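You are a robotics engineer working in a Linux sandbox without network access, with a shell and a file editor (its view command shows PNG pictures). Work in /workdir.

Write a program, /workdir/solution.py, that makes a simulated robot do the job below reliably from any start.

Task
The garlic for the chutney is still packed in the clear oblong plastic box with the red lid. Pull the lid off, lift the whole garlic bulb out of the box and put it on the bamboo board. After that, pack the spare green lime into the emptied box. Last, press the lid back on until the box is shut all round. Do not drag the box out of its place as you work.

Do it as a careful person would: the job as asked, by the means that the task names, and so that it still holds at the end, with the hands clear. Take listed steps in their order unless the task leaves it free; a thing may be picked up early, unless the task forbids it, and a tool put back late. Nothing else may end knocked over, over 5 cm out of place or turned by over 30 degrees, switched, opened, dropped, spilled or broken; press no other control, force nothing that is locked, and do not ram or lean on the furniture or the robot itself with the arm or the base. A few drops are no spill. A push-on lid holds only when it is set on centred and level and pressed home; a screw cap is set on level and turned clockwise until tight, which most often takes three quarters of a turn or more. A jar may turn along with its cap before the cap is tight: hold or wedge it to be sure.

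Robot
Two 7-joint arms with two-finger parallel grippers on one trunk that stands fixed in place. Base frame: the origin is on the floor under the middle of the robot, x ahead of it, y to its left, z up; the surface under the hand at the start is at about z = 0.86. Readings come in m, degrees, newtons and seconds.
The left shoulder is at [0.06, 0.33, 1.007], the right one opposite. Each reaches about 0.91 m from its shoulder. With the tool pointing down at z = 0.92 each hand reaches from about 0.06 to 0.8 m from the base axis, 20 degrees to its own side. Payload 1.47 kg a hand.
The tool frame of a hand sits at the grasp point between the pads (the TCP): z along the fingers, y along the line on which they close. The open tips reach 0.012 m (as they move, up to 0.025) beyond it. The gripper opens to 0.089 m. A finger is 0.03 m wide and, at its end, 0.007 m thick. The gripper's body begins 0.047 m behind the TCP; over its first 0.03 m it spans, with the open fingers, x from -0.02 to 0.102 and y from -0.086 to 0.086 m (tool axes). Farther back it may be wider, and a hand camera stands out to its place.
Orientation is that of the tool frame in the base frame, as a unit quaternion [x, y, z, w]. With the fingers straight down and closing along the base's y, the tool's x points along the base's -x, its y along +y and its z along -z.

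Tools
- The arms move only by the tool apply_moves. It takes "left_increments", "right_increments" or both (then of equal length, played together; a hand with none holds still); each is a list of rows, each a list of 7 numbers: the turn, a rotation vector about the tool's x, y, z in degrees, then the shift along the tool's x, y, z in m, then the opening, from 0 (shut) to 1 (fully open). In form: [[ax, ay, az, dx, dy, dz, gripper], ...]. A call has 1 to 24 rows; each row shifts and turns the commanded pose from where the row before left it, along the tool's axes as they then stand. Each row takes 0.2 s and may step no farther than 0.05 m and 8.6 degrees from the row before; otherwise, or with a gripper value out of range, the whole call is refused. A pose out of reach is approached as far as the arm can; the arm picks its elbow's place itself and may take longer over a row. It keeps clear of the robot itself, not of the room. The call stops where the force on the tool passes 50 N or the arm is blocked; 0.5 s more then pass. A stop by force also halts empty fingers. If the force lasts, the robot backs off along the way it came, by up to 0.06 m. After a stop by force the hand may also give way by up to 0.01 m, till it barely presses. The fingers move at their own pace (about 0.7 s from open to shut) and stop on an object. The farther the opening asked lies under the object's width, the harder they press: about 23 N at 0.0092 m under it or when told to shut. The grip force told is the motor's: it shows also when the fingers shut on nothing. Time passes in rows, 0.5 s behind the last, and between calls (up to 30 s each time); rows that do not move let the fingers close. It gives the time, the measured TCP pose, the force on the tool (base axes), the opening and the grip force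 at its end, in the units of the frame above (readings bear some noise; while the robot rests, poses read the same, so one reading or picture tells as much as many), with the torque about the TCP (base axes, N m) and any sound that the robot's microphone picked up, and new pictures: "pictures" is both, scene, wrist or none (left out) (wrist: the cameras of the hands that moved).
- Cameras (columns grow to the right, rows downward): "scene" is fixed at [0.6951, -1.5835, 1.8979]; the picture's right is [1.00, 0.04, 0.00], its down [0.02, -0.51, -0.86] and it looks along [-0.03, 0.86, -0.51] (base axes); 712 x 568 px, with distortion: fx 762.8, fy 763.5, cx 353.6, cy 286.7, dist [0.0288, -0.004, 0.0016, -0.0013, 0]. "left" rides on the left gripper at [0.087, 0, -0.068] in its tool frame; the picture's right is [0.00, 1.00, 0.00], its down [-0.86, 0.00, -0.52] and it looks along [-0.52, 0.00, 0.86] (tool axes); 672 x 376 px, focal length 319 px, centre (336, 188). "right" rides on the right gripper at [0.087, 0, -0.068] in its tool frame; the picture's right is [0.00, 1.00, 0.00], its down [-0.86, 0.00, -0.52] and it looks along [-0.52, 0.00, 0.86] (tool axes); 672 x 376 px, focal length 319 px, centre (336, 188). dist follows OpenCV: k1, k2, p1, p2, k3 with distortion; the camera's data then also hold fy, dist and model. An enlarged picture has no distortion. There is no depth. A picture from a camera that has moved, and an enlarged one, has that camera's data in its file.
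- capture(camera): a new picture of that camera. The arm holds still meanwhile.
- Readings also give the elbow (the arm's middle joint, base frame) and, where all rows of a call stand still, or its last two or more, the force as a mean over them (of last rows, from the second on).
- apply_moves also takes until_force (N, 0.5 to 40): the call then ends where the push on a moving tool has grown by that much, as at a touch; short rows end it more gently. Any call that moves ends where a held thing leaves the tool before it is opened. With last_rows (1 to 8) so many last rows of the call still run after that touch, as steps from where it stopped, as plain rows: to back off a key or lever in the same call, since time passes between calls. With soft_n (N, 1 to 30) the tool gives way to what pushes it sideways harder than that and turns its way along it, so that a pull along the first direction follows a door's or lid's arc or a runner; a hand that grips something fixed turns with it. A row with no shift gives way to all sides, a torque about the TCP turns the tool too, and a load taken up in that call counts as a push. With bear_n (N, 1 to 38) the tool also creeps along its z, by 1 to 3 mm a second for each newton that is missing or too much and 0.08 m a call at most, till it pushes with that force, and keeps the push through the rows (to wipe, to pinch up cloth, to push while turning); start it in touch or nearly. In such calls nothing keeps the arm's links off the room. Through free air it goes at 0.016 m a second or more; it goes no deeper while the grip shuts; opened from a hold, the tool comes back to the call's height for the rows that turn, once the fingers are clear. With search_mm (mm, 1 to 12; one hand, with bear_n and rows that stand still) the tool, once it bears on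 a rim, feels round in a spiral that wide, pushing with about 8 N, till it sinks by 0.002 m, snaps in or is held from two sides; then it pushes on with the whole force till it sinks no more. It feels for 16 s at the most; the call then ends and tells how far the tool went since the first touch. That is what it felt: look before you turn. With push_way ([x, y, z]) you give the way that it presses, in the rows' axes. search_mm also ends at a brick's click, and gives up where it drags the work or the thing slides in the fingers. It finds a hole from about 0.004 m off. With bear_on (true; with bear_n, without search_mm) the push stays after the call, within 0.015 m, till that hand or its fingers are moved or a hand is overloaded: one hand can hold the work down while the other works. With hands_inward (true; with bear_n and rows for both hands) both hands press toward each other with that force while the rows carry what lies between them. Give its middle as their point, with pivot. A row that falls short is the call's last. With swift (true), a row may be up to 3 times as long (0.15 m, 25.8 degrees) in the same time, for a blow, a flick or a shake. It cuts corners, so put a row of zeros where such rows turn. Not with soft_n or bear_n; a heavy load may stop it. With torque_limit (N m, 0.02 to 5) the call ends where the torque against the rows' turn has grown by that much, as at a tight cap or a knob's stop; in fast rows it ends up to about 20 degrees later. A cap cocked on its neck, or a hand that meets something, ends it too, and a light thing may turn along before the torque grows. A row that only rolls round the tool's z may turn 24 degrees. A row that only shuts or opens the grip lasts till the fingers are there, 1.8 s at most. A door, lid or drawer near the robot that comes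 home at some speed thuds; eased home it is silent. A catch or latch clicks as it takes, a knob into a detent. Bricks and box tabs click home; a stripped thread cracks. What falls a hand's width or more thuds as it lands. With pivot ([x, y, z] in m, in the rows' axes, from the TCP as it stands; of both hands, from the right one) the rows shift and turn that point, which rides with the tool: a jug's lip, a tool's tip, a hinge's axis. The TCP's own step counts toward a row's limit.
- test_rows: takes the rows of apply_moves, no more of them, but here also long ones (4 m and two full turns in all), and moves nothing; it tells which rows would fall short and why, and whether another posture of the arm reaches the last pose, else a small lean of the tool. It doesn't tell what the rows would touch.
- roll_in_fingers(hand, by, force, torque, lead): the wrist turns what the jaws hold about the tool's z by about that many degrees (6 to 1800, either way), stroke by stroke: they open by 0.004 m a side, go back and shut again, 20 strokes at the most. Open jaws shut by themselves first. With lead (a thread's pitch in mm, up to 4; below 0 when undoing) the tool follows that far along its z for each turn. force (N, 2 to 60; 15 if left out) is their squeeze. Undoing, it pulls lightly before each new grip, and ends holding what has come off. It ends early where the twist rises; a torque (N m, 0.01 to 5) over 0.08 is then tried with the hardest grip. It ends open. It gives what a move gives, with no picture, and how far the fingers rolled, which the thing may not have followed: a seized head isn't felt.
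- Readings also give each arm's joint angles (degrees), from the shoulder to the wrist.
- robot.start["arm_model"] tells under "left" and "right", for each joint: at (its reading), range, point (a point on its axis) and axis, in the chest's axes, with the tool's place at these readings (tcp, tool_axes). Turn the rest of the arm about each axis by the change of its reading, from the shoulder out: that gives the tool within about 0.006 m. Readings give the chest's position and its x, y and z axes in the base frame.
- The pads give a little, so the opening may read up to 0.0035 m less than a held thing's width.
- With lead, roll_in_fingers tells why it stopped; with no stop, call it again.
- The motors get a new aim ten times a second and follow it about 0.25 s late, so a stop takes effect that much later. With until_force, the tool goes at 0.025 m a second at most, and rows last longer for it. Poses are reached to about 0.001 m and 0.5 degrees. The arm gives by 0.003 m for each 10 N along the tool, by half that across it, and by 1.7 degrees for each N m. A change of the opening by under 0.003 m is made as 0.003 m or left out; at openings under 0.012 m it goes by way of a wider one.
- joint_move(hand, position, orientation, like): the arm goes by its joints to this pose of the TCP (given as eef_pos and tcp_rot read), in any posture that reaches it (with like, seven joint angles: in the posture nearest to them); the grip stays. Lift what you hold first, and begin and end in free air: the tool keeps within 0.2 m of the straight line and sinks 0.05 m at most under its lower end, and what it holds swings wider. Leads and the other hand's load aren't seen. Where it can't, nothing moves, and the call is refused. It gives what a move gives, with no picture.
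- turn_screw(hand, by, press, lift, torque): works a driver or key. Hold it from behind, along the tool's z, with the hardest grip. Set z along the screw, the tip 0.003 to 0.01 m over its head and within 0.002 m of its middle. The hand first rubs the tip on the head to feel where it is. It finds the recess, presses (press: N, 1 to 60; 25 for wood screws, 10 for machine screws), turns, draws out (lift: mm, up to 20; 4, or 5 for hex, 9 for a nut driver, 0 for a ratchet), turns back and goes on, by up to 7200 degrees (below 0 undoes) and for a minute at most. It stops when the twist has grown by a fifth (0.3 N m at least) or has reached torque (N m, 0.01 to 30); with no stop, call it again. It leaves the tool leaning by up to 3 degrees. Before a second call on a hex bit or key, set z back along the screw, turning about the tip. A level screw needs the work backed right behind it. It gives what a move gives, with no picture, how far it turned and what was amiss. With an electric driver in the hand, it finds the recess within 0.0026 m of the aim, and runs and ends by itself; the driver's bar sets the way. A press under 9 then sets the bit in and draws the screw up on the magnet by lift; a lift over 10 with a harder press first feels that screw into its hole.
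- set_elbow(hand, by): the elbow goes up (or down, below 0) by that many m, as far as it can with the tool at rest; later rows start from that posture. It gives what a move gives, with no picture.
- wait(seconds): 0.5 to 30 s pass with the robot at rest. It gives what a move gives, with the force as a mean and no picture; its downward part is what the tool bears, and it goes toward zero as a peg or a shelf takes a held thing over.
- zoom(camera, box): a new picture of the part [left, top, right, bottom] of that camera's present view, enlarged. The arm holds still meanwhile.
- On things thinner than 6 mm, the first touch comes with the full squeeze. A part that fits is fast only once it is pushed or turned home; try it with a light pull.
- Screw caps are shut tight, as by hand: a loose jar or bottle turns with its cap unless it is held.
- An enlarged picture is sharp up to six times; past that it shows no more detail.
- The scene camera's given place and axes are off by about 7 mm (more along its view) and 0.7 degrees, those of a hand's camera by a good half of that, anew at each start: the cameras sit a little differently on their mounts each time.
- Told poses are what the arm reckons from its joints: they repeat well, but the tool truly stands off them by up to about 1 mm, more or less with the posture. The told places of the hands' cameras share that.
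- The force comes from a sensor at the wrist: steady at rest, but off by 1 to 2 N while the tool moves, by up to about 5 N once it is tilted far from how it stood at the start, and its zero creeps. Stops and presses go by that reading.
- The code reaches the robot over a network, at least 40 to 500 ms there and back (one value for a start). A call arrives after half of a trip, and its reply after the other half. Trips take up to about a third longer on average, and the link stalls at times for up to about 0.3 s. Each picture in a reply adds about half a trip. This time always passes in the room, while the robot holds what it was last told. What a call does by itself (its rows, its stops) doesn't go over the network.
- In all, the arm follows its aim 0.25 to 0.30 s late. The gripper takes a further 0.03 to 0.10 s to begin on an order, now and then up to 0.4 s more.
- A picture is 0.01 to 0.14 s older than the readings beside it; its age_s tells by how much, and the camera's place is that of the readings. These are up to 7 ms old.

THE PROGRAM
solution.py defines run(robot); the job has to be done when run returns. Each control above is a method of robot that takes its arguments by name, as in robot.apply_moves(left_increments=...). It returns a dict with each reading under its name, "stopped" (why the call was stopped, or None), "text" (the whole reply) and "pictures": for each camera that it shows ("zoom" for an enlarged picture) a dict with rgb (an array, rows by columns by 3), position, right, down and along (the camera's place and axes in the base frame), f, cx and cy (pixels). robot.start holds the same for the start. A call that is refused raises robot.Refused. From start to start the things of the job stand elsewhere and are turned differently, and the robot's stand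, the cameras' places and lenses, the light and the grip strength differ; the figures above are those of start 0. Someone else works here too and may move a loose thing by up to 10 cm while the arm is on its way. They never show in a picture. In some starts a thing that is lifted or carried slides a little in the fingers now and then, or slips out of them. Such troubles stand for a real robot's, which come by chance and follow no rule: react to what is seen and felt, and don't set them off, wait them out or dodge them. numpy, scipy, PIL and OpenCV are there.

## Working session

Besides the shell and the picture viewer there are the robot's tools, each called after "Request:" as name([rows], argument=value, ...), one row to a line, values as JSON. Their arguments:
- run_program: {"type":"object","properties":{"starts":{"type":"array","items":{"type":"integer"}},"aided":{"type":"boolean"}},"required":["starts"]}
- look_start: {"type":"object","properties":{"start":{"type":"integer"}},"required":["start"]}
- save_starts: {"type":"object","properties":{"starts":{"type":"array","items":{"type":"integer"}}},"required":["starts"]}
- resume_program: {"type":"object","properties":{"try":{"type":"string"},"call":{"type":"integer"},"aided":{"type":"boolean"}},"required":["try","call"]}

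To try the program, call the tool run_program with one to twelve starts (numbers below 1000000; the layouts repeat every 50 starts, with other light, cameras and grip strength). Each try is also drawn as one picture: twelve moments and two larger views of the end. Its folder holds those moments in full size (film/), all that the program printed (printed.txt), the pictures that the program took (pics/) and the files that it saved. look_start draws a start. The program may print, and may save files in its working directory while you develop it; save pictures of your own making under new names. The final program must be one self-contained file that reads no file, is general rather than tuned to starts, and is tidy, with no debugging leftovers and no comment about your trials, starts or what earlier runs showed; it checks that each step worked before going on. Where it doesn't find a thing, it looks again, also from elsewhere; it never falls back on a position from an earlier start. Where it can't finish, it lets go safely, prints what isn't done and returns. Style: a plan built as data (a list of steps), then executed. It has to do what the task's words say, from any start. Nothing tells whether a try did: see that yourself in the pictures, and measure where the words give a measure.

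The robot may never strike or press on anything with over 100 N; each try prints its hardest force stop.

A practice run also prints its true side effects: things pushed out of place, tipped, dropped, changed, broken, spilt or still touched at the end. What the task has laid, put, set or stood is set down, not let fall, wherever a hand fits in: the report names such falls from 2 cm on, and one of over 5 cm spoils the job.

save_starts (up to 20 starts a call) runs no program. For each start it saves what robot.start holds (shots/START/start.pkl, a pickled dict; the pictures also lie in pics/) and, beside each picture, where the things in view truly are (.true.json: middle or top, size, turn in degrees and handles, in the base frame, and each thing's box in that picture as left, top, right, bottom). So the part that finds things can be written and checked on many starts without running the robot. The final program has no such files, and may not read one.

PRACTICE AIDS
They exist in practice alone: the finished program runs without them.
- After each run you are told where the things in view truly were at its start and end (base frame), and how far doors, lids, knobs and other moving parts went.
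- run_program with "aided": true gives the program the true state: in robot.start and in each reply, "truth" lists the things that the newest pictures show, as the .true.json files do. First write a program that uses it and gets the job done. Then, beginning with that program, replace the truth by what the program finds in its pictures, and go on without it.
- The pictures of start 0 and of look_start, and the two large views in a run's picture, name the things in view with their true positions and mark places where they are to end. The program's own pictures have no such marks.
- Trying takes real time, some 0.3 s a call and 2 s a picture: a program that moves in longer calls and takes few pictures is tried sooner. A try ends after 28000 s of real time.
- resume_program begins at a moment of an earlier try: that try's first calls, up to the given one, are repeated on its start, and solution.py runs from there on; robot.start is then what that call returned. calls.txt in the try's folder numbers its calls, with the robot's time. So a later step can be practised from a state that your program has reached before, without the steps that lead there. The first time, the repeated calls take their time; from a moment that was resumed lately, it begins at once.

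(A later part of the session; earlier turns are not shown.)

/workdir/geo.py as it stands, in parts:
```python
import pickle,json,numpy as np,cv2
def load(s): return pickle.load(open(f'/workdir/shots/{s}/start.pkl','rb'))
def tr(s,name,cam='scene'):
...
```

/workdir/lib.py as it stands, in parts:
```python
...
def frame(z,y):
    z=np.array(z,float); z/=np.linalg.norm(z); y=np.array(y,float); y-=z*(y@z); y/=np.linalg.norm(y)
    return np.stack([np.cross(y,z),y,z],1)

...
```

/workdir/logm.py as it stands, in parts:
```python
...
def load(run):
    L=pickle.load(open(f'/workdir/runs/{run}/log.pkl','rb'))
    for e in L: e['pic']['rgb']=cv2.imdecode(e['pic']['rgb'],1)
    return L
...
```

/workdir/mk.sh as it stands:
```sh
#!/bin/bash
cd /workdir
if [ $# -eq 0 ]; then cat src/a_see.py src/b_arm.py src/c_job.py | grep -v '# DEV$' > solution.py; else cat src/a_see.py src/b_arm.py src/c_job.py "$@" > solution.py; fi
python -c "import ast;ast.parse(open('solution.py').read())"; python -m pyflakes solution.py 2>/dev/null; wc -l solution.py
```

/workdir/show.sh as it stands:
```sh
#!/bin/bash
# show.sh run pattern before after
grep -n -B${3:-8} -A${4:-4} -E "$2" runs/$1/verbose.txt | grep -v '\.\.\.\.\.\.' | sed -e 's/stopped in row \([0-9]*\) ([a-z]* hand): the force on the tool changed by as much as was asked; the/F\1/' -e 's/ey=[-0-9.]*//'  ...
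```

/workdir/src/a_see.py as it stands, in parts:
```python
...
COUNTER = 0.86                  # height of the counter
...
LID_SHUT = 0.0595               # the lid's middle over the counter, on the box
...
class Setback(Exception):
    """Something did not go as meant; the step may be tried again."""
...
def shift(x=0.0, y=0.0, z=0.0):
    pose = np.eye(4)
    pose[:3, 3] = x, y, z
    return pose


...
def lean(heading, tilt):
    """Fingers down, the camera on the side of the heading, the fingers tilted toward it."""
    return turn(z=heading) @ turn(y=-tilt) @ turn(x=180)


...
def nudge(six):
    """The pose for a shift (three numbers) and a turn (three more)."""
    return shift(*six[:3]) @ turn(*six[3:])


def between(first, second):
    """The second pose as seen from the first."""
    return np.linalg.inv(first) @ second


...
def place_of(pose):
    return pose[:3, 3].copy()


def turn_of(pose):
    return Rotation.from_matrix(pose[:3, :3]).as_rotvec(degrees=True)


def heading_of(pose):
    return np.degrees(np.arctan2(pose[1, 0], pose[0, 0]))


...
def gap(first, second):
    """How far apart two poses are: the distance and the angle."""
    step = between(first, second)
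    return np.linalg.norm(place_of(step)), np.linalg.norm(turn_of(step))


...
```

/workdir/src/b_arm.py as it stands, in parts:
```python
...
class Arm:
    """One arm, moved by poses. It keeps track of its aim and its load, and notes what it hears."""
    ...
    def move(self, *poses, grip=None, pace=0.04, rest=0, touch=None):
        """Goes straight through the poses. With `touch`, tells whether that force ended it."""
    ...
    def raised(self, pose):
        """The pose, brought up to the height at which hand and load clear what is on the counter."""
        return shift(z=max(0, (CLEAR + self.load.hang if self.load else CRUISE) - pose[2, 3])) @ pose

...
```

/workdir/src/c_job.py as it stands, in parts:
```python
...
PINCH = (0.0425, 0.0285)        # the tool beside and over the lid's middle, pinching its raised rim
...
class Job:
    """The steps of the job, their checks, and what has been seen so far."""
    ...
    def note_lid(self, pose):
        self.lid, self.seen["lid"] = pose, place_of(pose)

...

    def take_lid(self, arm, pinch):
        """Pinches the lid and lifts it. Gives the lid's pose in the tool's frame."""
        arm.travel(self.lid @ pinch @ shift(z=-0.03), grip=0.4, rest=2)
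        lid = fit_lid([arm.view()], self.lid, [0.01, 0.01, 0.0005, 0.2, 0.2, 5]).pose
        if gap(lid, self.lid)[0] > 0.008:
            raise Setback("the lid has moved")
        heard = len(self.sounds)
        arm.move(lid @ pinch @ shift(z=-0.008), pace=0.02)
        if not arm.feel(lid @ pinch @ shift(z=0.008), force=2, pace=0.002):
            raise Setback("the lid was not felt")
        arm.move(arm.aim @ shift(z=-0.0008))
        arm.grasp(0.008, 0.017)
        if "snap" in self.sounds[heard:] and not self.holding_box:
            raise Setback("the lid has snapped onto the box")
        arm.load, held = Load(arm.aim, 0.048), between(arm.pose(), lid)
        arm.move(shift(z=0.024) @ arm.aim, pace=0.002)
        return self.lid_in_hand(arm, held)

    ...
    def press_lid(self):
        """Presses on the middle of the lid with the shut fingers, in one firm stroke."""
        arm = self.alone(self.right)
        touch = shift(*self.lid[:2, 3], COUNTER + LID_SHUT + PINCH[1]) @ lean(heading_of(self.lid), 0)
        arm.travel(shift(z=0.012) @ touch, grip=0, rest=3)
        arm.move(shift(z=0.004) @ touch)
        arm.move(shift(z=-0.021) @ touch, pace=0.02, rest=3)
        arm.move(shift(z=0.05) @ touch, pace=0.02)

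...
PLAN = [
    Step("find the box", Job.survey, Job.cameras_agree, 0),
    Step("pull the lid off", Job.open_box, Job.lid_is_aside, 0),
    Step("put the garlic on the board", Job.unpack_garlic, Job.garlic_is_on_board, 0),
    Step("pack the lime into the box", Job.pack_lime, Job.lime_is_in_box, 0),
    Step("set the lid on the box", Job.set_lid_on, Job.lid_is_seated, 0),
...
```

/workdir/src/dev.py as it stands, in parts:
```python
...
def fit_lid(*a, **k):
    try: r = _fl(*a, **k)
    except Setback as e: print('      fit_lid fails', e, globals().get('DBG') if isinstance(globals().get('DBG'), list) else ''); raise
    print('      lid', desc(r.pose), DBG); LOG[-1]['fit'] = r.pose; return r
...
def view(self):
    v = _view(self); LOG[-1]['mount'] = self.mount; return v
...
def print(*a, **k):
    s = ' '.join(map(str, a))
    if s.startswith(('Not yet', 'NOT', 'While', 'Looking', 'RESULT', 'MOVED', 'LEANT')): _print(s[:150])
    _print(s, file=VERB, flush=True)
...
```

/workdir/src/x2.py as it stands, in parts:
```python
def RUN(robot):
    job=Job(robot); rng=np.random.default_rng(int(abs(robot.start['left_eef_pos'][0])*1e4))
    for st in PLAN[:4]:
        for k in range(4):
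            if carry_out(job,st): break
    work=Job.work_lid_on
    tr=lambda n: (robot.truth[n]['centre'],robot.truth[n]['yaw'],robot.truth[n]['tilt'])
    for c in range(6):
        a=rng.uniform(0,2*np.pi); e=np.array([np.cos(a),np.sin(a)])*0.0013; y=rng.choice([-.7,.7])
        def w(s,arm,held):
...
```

```bash
cd /workdir && python - <<'E'
s=open('src/c_job.py').read()
s=s.replace('''    def take_lid(self, arm, pinch):
        """Pinches the lid and lifts it. Gives the lid's pose in the tool's frame."""
        arm.travel(self.lid @ pinch @ shift(z=-0.03), grip=0.4, rest=2)
        lid = fit_lid([arm.view()], self.lid, [0.01, 0.01, 0.0005, 0.2, 0.2, 5]).pose
        if gap(lid, self.lid)[0] > 0.008:
            raise Setback("the lid has moved")
        heard = len(self.sounds)
''','''    def come_to_lid(self, arm, grasp, grip):
        """Stops just short of a pose on the lid, and gives the lid's pose as seen from there."""
        arm.travel(self.lid @ grasp @ shift(z=-0.03), grip=grip, rest=3)
        lid = fit_lid([arm.view()], self.lid, [0.01, 0.01, 0.0005, 0.2, 0.2, 5]).pose
        if gap(lid, self.lid)[0] > 0.008:
            raise Setback("the lid has moved")
        return lid

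    def take_lid(self, arm, pinch):
        """Pinches the lid and lifts it. Gives the lid's pose in the tool's frame."""
        lid, heard = self.come_to_lid(arm, pinch, grip=0.4), len(self.sounds)
''')
s=s.replace('''        touch = shift(*self.lid[:2, 3], COUNTER + LID_SHUT + PINCH[1]) @ lean(heading_of(self.lid), 0)
        arm.travel(shift(z=0.012) @ touch, grip=0, rest=3)
        arm.move(shift(z=0.004) @ touch)
''','''        lid = self.come_to_lid(arm, shift(z=PINCH[1]) @ lean(0, 0), grip=0)
        touch = shift(*lid[:2, 3], COUNTER + LID_SHUT + PINCH[1]) @ lean(heading_of(lid), 0)
        arm.move(shift(z=0.004) @ touch, pace=0.013)
''')
open('src/c_job.py','w').write(s)
E
cat > mkinj.py <<'E'
import pickle,sys
tests=dict(a.split('=') for a in sys.argv[1:])
table={tuple(pickle.load(open(f'shots/{s}/start.pkl','rb'))['left_eef_pos']):t for s,t in tests.items()}
open('src/inj.py','w').write('\nTABLE = '+repr({tuple(map(float,k)):v for k,v in table.items()})+'\n'+open('src/inj_body.py').read())
E
cat > src/inj_body.py <<'E'
def wrap(cls, name, before=None, after=None):
    f = getattr(cls, name); state = []
    def w(self, *a, **k):
        if before and not state and before(self, *a) is not False: state.append(1)
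        r = f(self, *a, **k)
        if after and not state:
            r2 = after(self, r)
            if r2 is not False: state.append(1); r = r if r2 is None else r2
        return r
    setattr(cls, name, w)
    for i, s in enumerate(PLAN):
        if s.action is f: PLAN[i] = s._replace(action=w)
def inside(name): return any(x.name == name for x in traceback.extract_stack())
def move_box(j, d, lid=False):
    j.box = shift(*d) @ j.box; j.seen['box'] = place_of(j.box)
    if lid: j.note_lid(shift(*d) @ j.lid)
def dropper(where, share):
    def before(arm, pose):
        if not (arm.load and inside(where)): return False
        a, b = arm.raised(arm.aim), arm.raised(pose)
        arm.move(a, a @ nudge(np.r_[place_of(between(a, b)), turn_of(between(a, b))] * share), pace=0.025)
        wrap_state.append(1); arm.load = None
        arm.move(grip=1, rest=4)
        return None
    wrap_state = []
    f = Arm.travel
    def travel(arm, pose, **k):
        if not wrap_state and before(arm, pose) is None: raise Setback('INJECTED drop')
        return f(arm, pose, **k)
    Arm.travel = travel
RUN0 = RUN
def RUN(robot):
    t = TABLE[tuple(map(float, robot.start['left_eef_pos']))]; print('RESULT test', t)
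    if t == 'lime': wrap(Job, 'find_ball', after=lambda j, r: r + [0.07, -0.06, 0] if inside('pack_lime') else False)
    if t == 'lime2': wrap(Job, 'find_ball', after=lambda j, r: r + [-0.07, 0.07, 0] if inside('pack_lime') else False)
    if t == 'lid': wrap(Job, 'locate_lid', after=lambda j, r: j.note_lid(shift(-0.05, -0.08) @ j.lid) if inside('set_lid_on') else False)
    if t == 'lid2': wrap(Job, 'set_lid_on', before=lambda j: j.note_lid(shift(-0.05, -0.085) @ j.lid))
    if t == 'box_open': wrap(Job, 'open_box', before=lambda j: move_box(j, (0.06, 0.07), True))
    if t == 'box_hold': wrap(Job, 'hold_box', before=lambda j: move_box(j, (0.07, -0.05), True))
    if t == 'box_garlic': wrap(Job, 'unpack_garlic', before=lambda j: move_box(j, (-0.07, 0.05)))
    if t == 'box_lime': wrap(Job, 'pack_lime', before=lambda j: move_box(j, (0.05, -0.07)))
    if t == 'box_lid': wrap(Job, 'set_lid_on', before=lambda j: move_box(j, (0.04, 0.08)))
    if t == 'box_press': wrap(Job, 'press_lid', before=lambda j: move_box(j, (0.04, 0.03), True))
    if t.startswith('drop'):
        _, where, share = t.split(':'); dropper(where, float(share))
    if t == 'left':
        f = Job.lid_spot
        Job.lid_spot = lambda j, arm: f(j, j.left)
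    RUN0(robot)
E
python mkinj.py 0=lime 2=lid 6=box_open 10=box_hold 13=box_garlic 15=box_lime 20=box_lid 25=box_press && ./mk.sh src/dev.py src/inj.py
```

```text
1127 solution.py
```

Request:
run_program(starts=[0,2,6,10,13,15,20,25], aided=true)

```text
start 0: the program ran to its end; ended at 285 s after 130 calls; force stops 0; side effects: none; picture: runs/022_start0/film.png
truly, at the start (base frame, m): food box middle [0.53, -0.02, 0.89], turned 0.0 degrees; garlic bulb middle [0.529, -0.021, 0.89], turned -90.0 degrees; bamboo board middle [0.813, -0.165, 0.869], turned -94.0 degrees; lime middle [0.454, 0.244, 0.884]; food box top [0.53, -0.02, 0.864], turned 0.0 degrees; lid middle [0.53, -0.02, 0.919], turned 0.0 degrees; garlic clove middle [0.682, 0.192, 0.87], turned -142.0 degrees
truly, at the end (base frame, m): food box middle [0.532, -0.022, 0.89], turned -1.0 degrees; garlic bulb middle [0.73, 0.009, 0.904], turned 152.0 degrees; bamboo board middle [0.813, -0.165, 0.869], turned -94.0 degrees; lime middle [0.532, -0.023, 0.888]; food box top [0.532, -0.022, 0.864], turned -1.0 degrees; small steel bowl middle [0.68, 0.385, 0.88], turned -90.0 degrees; garlic clove middle [0.688, 0.229, 0.87], turned 126.0 degrees; garlic clove middle [0.682, 0.192, 0.87], turned -142.0 degrees; garlic clove middle [0.725, 0.23, 0.87], turned 94.0 degrees; small steel plate middle [0.71, 0.205, 0.868], turned -90.0 degrees; garlic clove middle [0.714, 0.173, 0.87], turned -90.0 degrees; garlic clove middle [0.74, 0.199, 0.87], turned 2.0 degrees; small steel bowl middle [0.77, 0.33, 0.88], turned -90.0 degrees; lid middle [0.532, -0.022, 0.919], turned -1.0 degrees; small steel bowl middle [0.78, 0.43, 0.88], turned -90.0 degrees; stone mortar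 middle [0.87, 0.2, 0.896], turned -90.0 degrees
RESULT test lime

start 2: the program ran to its end; ended at 243 s after 140 calls; force stops 0; side effects: none; picture: runs/022_start2/film.png
truly, at the start (base frame, m): food box middle [0.53, -0.02, 0.89], turned 0.0 degrees; garlic bulb middle [0.529, -0.021, 0.89], turned -90.0 degrees; bamboo board middle [0.813, -0.165, 0.869], turned -94.0 degrees; lime middle [0.501, 0.151, 0.884]; food box top [0.53, -0.02, 0.864], turned 0.0 degrees; lid middle [0.53, -0.02, 0.919], turned 0.0 degrees
truly, at the end (base frame, m): food box middle [0.53, -0.022, 0.89], turned -1.0 degrees; garlic bulb middle [0.728, 0.01, 0.904], turned 154.0 degrees; bamboo board middle [0.813, -0.165, 0.869], turned -94.0 degrees; lime middle [0.53, -0.023, 0.888]; food box top [0.53, -0.022, 0.864], turned -1.0 degrees; small steel bowl middle [0.68, 0.385, 0.88], turned -90.0 degrees; garlic clove middle [0.688, 0.229, 0.87], turned 126.0 degrees; garlic clove middle [0.682, 0.192, 0.87], turned -142.0 degrees; garlic clove middle [0.725, 0.23, 0.87], turned 94.0 degrees; small steel plate middle [0.71, 0.205, 0.868], turned -90.0 degrees; garlic clove middle [0.714, 0.173, 0.87], turned -90.0 degrees; garlic clove middle [0.74, 0.199, 0.87], turned 2.0 degrees; small steel bowl middle [0.77, 0.33, 0.88], turned -90.0 degrees; lid middle [0.53, -0.022, 0.919], turned -1.0 degrees; small steel bowl middle [0.78, 0.43, 0.88], turned -90.0 degrees; stone mortar middle [0.87, 0.2, 0.896], turned -90.0 degrees
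truly, parts that move: top left counter drawer slides from 0 (shut) to 705 (open) mm: 0 at the start, 0 to 0 on the way, 0 at the end; second left counter drawer slides from 0 (shut) to 705 (open) mm: 0 at the start, 0 to 0 on the way, 0 at the end
RESULT test lid
Not yet done: set the lid on the box (the lid's outline does not fit; it may have moved)

start 6: the program ran to its end; ended at 243 s after 130 calls; force stops 0; side effects: none; picture: runs/022_start6/film.png
truly, at the start (base frame, m): food box middle [0.53, -0.02, 0.89], turned 0.0 degrees; garlic bulb middle [0.529, -0.021, 0.89], turned -90.0 degrees; bamboo board middle [0.813, -0.165, 0.869], turned -94.0 degrees; lime middle [0.482, 0.372, 0.884]; food box top [0.53, -0.02, 0.864], turned 0.0 degrees; lid middle [0.53, -0.02, 0.919], turned 0.0 degrees
truly, at the end (base frame, m): food box middle [0.529, -0.022, 0.89], turned -1.0 degrees; garlic bulb middle [0.73, 0.007, 0.904], turned 153.0 degrees; bamboo board middle [0.813, -0.165, 0.869], turned -94.0 degrees; lime middle [0.527, -0.021, 0.887]; food box top [0.529, -0.022, 0.864], turned -1.0 degrees; small steel bowl middle [0.68, 0.385, 0.88], turned -90.0 degrees; garlic clove middle [0.688, 0.229, 0.87], turned 126.0 degrees; garlic clove middle [0.682, 0.192, 0.87], turned -142.0 degrees; garlic clove middle [0.725, 0.23, 0.87], turned 94.0 degrees; small steel plate middle [0.71, 0.205, 0.868], turned -90.0 degrees; garlic clove middle [0.714, 0.173, 0.87], turned -90.0 degrees; garlic clove middle [0.74, 0.199, 0.87], turned 2.0 degrees; small steel bowl middle [0.77, 0.33, 0.88], turned -90.0 degrees; lid middle [0.529, -0.022, 0.919], turned -1.0 degrees; small steel bowl middle [0.78, 0.43, 0.88], turned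 -90.0 degrees; stone mortar middle [0.87, 0.2, 0.896], turned -90.0 degrees
RESULT test box_open

start 10: the program ran to its end; ended at 301 s after 146 calls; force stops 0; side effects: none; picture: runs/022_start10/film.png
truly, at the start (base frame, m): food box middle [0.48, -0.02, 0.89], turned 0.0 degrees; garlic bulb middle [0.479, -0.021, 0.89], turned -90.0 degrees; bamboo board middle [0.763, -0.165, 0.869], turned -94.0 degrees; lime middle [0.496, 0.227, 0.884]; food box top [0.48, -0.02, 0.864], turned 0.0 degrees; lid middle [0.48, -0.02, 0.919], turned 0.0 degrees; garlic clove middle [0.632, 0.192, 0.87], turned -142.0 degrees
truly, at the end (base frame, m): food box middle [0.48, -0.022, 0.89], turned -1.0 degrees; garlic bulb middle [0.673, 0.009, 0.904], turned 146.0 degrees; bamboo board middle [0.763, -0.165, 0.869], turned -94.0 degrees; lime middle [0.479, -0.024, 0.888]; food box top [0.48, -0.022, 0.864], turned -1.0 degrees; small steel bowl middle [0.63, 0.385, 0.88], turned -90.0 degrees; small steel plate middle [0.66, 0.205, 0.868], turned -90.0 degrees; small steel bowl middle [0.72, 0.33, 0.88], turned -90.0 degrees; lid middle [0.48, -0.022, 0.919], turned -1.0 degrees; stone mortar middle [0.82, 0.2, 0.896], turned -90.0 degrees; turmeric cup middle [0.692, -0.561, 0.882], turned -90.0 degrees; tempering pan middle [0.712, -0.219, 0.917], turned -90.0 degrees; steel spoon middle [0.777, -0.25, 0.93], turned -84.0 degrees; rock salt cup middle [0.653, -0.615, 0.882], turned -90.0 degrees; top left counter drawer middle [0.653, 0.189, 0.741], slid to 0.0 (shut 0.0, open 0.705); flowered dish middle [0.774, -0.197, 0.892], turned -90.0 degrees
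truly, parts that move: top left counter drawer slides from 0 (shut) to 705 (open) mm: 0 at the start, 0 to 0 on the way, 0 at the end
RESULT test box_hold
Not yet done: pull the lid off (the lid's outline does not fit; it may have moved)

start 13: the program ran to its end; ended at 349 s after 210 calls; force stops 0; side effects: none; picture: runs/022_start13/film.png
truly, at the start (base frame, m): food box middle [0.48, 0.03, 0.89], turned 0.0 degrees; garlic bulb middle [0.479, 0.029, 0.89], turned -90.0 degrees; bamboo board middle [0.763, -0.115, 0.869], turned -94.0 degrees; lime middle [0.484, 0.332, 0.884]; food box top [0.48, 0.03, 0.864], turned 0.0 degrees; lid middle [0.48, 0.03, 0.919], turned 0.0 degrees; garlic clove middle [0.632, 0.242, 0.87], turned -142.0 degrees; garlic clove middle [0.638, 0.279, 0.87], turned 126.0 degrees
truly, at the end (base frame, m): food box middle [0.48, 0.027, 0.89], turned 3.0 degrees; garlic bulb middle [0.678, 0.062, 0.904], turned -50.0 degrees; bamboo board middle [0.763, -0.115, 0.869], turned -94.0 degrees; lime middle [0.481, 0.027, 0.888]; food box top [0.48, 0.027, 0.864], turned 3.0 degrees; garlic clove middle [0.638, 0.279, 0.87], turned 126.0 degrees; garlic clove middle [0.632, 0.242, 0.87], turned -142.0 degrees; small steel plate middle [0.66, 0.255, 0.868], turned -90.0 degrees; garlic clove middle [0.675, 0.281, 0.87], turned 94.0 degrees; garlic clove middle [0.664, 0.223, 0.87], turned -90.0 degrees; garlic clove middle [0.69, 0.249, 0.87], turned 2.0 degrees; small steel bowl middle [0.63, 0.435, 0.88], turned -90.0 degrees; small steel bowl middle [0.72, 0.38, 0.88], turned -90.0 degrees; lid middle [0.48, 0.027, 0.919], turned 3.0 degrees; small steel bowl middle [0.73, 0.48, 0.88], turned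 -90.0 degrees; stone mortar middle [0.82, 0.25, 0.896], turned -90.0 degrees
RESULT test box_garlic
Not yet done: pull the lid off (the load slipped out of the right hand)
Not yet done: set the lid on the box (the load slipped out of the right hand)
Not yet done: set the lid on the box (the load slipped out of the right hand)

start 15: the program ran to its end; ended at 323 s after 147 calls; force stops 0; side effects: none; picture: runs/022_start15/film.png
truly, at the start (base frame, m): food box middle [0.53, 0.03, 0.89], turned 0.0 degrees; garlic bulb middle [0.529, 0.029, 0.89], turned -90.0 degrees; bamboo board middle [0.813, -0.115, 0.869], turned -94.0 degrees; lime middle [0.483, 0.164, 0.884]; food box top [0.53, 0.03, 0.864], turned 0.0 degrees; lid middle [0.53, 0.03, 0.919], turned 0.0 degrees
truly, at the end (base frame, m): food box middle [0.531, 0.027, 0.89], turned -1.0 degrees; garlic bulb middle [0.724, 0.061, 0.904], turned 157.0 degrees; bamboo board middle [0.813, -0.115, 0.869], turned -94.0 degrees; lime middle [0.531, 0.027, 0.888]; food box top [0.531, 0.027, 0.864], turned -1.0 degrees; garlic clove middle [0.682, 0.242, 0.87], turned -142.0 degrees; garlic clove middle [0.688, 0.279, 0.87], turned 126.0 degrees; small steel plate middle [0.71, 0.255, 0.868], turned -90.0 degrees; garlic clove middle [0.714, 0.223, 0.87], turned -90.0 degrees; garlic clove middle [0.725, 0.28, 0.87], turned 94.0 degrees; small steel bowl middle [0.68, 0.435, 0.88], turned -90.0 degrees; garlic clove middle [0.74, 0.249, 0.87], turned 2.0 degrees; lid middle [0.531, 0.027, 0.919], turned -1.0 degrees; small steel bowl middle [0.77, 0.38, 0.88], turned -90.0 degrees; small steel bowl middle [0.78, 0.48, 0.88], turned -90.0 degrees; turmeric cup middle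 [0.742, -0.511, 0.882], turned -90.0 degrees
RESULT test box_lime
Not yet done: pack the lime into the box (the box was not where it had been)

start 20: the program ran to its end; ended at 317 s after 151 calls; force stops 0; side effects: none; picture: runs/022_start20/film.png
truly, at the start (base frame, m): food box middle [0.58, -0.02, 0.89], turned 0.0 degrees; garlic bulb middle [0.579, -0.021, 0.89], turned -90.0 degrees; bamboo board middle [0.863, -0.165, 0.869], turned -94.0 degrees; lime middle [0.531, 0.249, 0.884]; food box top [0.58, -0.02, 0.864], turned 0.0 degrees; lid middle [0.58, -0.02, 0.919], turned 0.0 degrees
truly, at the end (base frame, m): food box middle [0.581, -0.022, 0.89], turned -1.0 degrees; garlic bulb middle [0.784, 0.005, 0.904], turned 157.0 degrees; bamboo board middle [0.863, -0.165, 0.869], turned -94.0 degrees; lime middle [0.582, -0.023, 0.888]; food box top [0.581, -0.022, 0.864], turned -1.0 degrees; small steel bowl middle [0.73, 0.385, 0.88], turned -90.0 degrees; garlic clove middle [0.738, 0.228, 0.87], turned 126.0 degrees; garlic clove middle [0.732, 0.192, 0.87], turned -142.0 degrees; small steel plate middle [0.76, 0.205, 0.868], turned -90.0 degrees; garlic clove middle [0.775, 0.23, 0.87], turned 94.0 degrees; garlic clove middle [0.764, 0.173, 0.87], turned -90.0 degrees; garlic clove middle [0.79, 0.199, 0.87], turned 2.0 degrees; lid middle [0.581, -0.022, 0.919], turned -1.0 degrees; small steel bowl middle [0.82, 0.33, 0.88], turned -90.0 degrees; small steel bowl middle [0.83, 0.43, 0.88], turned -90.0 degrees
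truly, parts that move: top left counter drawer slides from 0 (shut) to 705 (open) mm: 0 at the start, 0 to 0 on the way, 0 at the end
RESULT test box_lid
Not yet done: set the lid on the box (the box was not where it had been)

start 25: the program ran to its end; ended at 253 s after 144 calls; force stops 0; side effects: none; picture: runs/022_start25/film.png
truly, at the start (base frame, m): food box middle [0.53, -0.02, 0.89], turned 0.0 degrees; garlic bulb middle [0.529, -0.021, 0.89], turned -90.0 degrees; bamboo board middle [0.813, -0.165, 0.869], turned -94.0 degrees; lime middle [0.573, 0.216, 0.884]; food box top [0.53, -0.02, 0.864], turned 0.0 degrees; lid middle [0.53, -0.02, 0.919], turned 0.0 degrees; garlic clove middle [0.682, 0.192, 0.87], turned -142.0 degrees
truly, at the end (base frame, m): food box middle [0.531, -0.024, 0.89], turned 0.0 degrees; garlic bulb middle [0.728, 0.01, 0.904], turned 153.0 degrees; bamboo board middle [0.813, -0.165, 0.869], turned -94.0 degrees; lime middle [0.531, -0.024, 0.888]; food box top [0.531, -0.024, 0.864], turned 0.0 degrees; garlic clove middle [0.688, 0.229, 0.87], turned 126.0 degrees; small steel bowl middle [0.68, 0.385, 0.88], turned -90.0 degrees; garlic clove middle [0.682, 0.192, 0.87], turned -142.0 degrees; small steel plate middle [0.71, 0.205, 0.868], turned -90.0 degrees; small steel bowl middle [0.77, 0.33, 0.88], turned -90.0 degrees; lid middle [0.531, -0.024, 0.919], turned 0.0 degrees; small steel bowl middle [0.78, 0.43, 0.88], turned -90.0 degrees; stone mortar middle [0.87, 0.2, 0.896], turned -90.0 degrees; top left counter drawer middle [0.703, 0.189, 0.741], slid to 0.0 (shut 0.0, open 0.705); turmeric cup middle [0.742, -0.561, 0.882], turned -90.0 degrees; rock salt cup middle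 [0.703, -0.615, 0.882], turned -90.0 degrees
truly, parts that move: top left counter drawer slides from 0 (shut) to 705 (open) mm: 0 at the start, 0 to 0 on the way, 0 at the end
RESULT test box_press
Not yet done: press the lid home (the lid has moved)
```

```bash
cd /workdir && ./show.sh 022_start13 'unpack_garlic/take/grasp' 32 8 190 | grep -v 'TRUE l'; python mkinj.py 0=drop:unpack_garlic:0.0 2=drop:unpack_garlic:0.4 6=drop:unpack_garlic:0.6 10=drop:pack_lime:0.4 11=drop:pack_lime:0.85 15=drop:pack_lime:0.7 20=drop:set_lid_on:1.0 25=drop:open_box:0.25 26=left 29=drop:set_lid_on:0.6 && ./mk.sh src/dev.py src/inj.py
```

```text
46-    42 t=79.3 open_box/lay_lid/set_down/travel r p=[0.4205, -0.1685, 0.9812] hd=-0.3 tl=0.4 F=[0.1, -0.6, -0.3] w=0.012   
48-    43 t=80.0 open_box/lay_lid/set_down/feel r p=[0.4208, -0.1682, 0.9796] hd=-0.3 tl=0.4 F=[0.1, -0.3, 0.0] w=0.0  STOP stopped in row 1 (right hand): the held thing left the tool; the c
50-Not yet done: pull the lid off (the load slipped out of the right hand)
51-    44 t=80.8 withdraw/let_go r p=[0.4204, -0.1682, 0.9855] hd=-0.3 tl=0.3 F=[-0.2, -0.2, 0.3] w=0.0   
52-    45 t=82.3 withdraw/let_go/release r p=[0.4203, -0.1682, 0.9854] hd=-0.3 tl=0.3 F=[-0.4, -0.3, 0.2] w=0.0081   
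53-    46 t=83.9 withdraw/let_go/release r p=[0.4204, -0.1681, 1.0456] hd=-0.3 tl=0.3 F=[0.2, -0.3, 0.2] w=0.0081   
54-    47 t=85.4 withdraw/let_go/park/swing r p=[0.4497, -0.3606, 1.1099] hd=0.0 tl=0.2 F=[0.2, -0.2, 0.3] w=0.0081   
55-    48 t=86.9 withdraw/release_box l p=[0.4232, 0.0306, 0.8853] hd=-0.7 tl=68.1 F=[-0.1, -0.4, 0.2] w=0.0884   
56-    49 t=89.7 withdraw/release_box l p=[0.3564, 0.0316, 1.0195] hd=-0.8 tl=68.0 F=[0.0, -0.5, 0.1] w=0.0884   
57-    50 t=90.6 withdraw/release_box/park l p=[0.3556, 0.0311, 1.0399] hd=-0.7 tl=68.0 F=[-0.3, -0.4, 0.0] w=0.0884   
58-    51 t=93.6 withdraw/release_box/park/swing l p=[0.53, 0.2901, 1.1099] hd=0.2 tl=0.2 F=[-0.3, -0.1, 0.1] w=0.0884   
59-    52 t=96.1 locate_lid/sight_lid/look_at/travel r p=[0.4517, -0.1234, 1.0394] hd=0.4 tl=8.0 F=[-0.2, -0.3, 0.2] w=0.0889   
60-    54 t=99.1 open_box/locate_lid/look_at/travel r p=[0.452, -0.109, 1.0114] hd=70.0 tl=4.9 F=[0.0, -0.4, 0.0] w=0.0889   
61-      lid [ 0.4559 -0.1024  0.879 ] [  0.42  -0.14 -10.9 ] [0.15, 0.15]
62-      lid [ 0.4559 -0.1024  0.8788] [  0.     0.   -10.93] [0.14, 0.17]
63-    56 t=102.4 locate_lid/sight_lid/look_at/travel r p=[0.4471, -0.1021, 1.0407] hd=0.0 tl=8.8 F=[-0.1, -0.7, 0.1] w=0.0889   
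64-    58 t=105.5 lid_is_aside/locate_lid/look_at/travel r p=[0.452, -0.1103, 1.0123] hd=70.0 tl=5.0 F=[-0.1, -0.1, 0.0] w=0.0889   
65-      lid [ 0.456  -0.1026  0.879 ] [  0.52   0.   -10.95] [0.14, 0.1]
66-      lid [ 0.456  -0.1025  0.8788] [  0.     0.   -10.95] [0.14, 0.14]
67-Done: pull the lid off
68-    60 t=106.9 search/arm_for/alone/park r p=[0.452, -0.1104, 1.039] hd=69.9 tl=5.0 F=[-0.5, -0.6, -0.3] w=0.0889   
69-    61 t=109.3 arm_for/alone/park/swing r p=[0.4506, -0.3594, 1.1096] hd=-0.0 tl=0.2 F=[-0.2, -0.1, -0.1] w=0.0889   
70-    62 t=111.5 unpack_garlic/search/look_at/travel l p=[0.5566, 0.1095, 1.1039] hd=-0.5 tl=24.2 F=[-0.3, 0.0, -0.1] w=0.0884   
71-    64 t=113.6 find_ball/search/look_at/travel l p=[0.437, 0.08, 1.1088] hd=-0.2 tl=5.8 F=[-0.2, -0.1, 0.0] w=0.0884   
72-      ball garlic [0.4802 0.0298 0.88  ]
73-    66 t=116.7 unpack_garlic/take/travel l p=[0.4788, 0.0302, 0.9886] hd=-60.3 tl=0.3 F=[-0.4, -0.2, 0.0] w=0.0803   
74-      ball garlic [0.4805 0.0296 0.88  ]
75-    68 t=117.8 unpack_garlic/take l p=[0.4791, 0.0297, 0.9543] hd=-60.3 tl=0.3 F=[-0.5, -0.2, 0.1] w=0.0803   
76-    69 t=121.0 unpack_garlic/take/feel l p=[0.4789, 0.0301, 0.8885] hd=-60.3 tl=0.3 F=[-0.1, 0.0, 0.2] w=0.0803   
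77-      TRUE garlic bulb [0.48, 0.029, 0.89] -> [0.48, 0.029, 0.892] -86.0 3
78:    70 t=122.7 unpack_garlic/take/grasp l p=[0.4788, 0.03, 0.8886] hd=-60.3 tl=0.3 F=[-0.1, -0.2, 0.2] w=0.0549   
79-      TRUE garlic bulb [0.48, 0.029, 0.892] -> [0.479, 0.028, 0.89] -86.0 1
80-    71 t=124.5 unpack_garlic/take l p=[0.4795, 0.0306, 0.9696] hd=-60.3 tl=0.3 F=[-0.4, -0.3, -0.4] w=0.0549   
81-      TRUE garlic bulb [0.479, 0.028, 0.89] -> [0.48, 0.029, 0.971] -86.0 1
82-    72 t=126.8 unpack_garlic/lay/set_down/travel l p=[0.6744, 0.0642, 0.9699] hd=-23.3 tl=4.9 F=[0.0, -0.3, -0.2] w=0.0549   
83-      TRUE garlic bulb [0.48, 0.029, 0.971] -> [0.676, 0.063, 0.971] -49.0 4
84-    73 t=131.1 unpack_garlic/lay/set_down/feel l p=[0.6753, 0.064, 0.9036] hd=-23.5 tl=5.0 F=[0.0, -0.3, 0.5] w=0.0549  STOP F18  
85-      TRUE garlic bulb [0.676, 0.063, 0.971] -> [0.676, 0.063, 0.905] -49.0 4
86-    74 t=132.6 unpack_garlic/lay/set_down/release l p=[0.6753, 0.0639, 0.9036] hd=-23.5 tl=5.0 F=[-0.3, -0.2, 0.1] w=0.0759   
1127 solution.py
```

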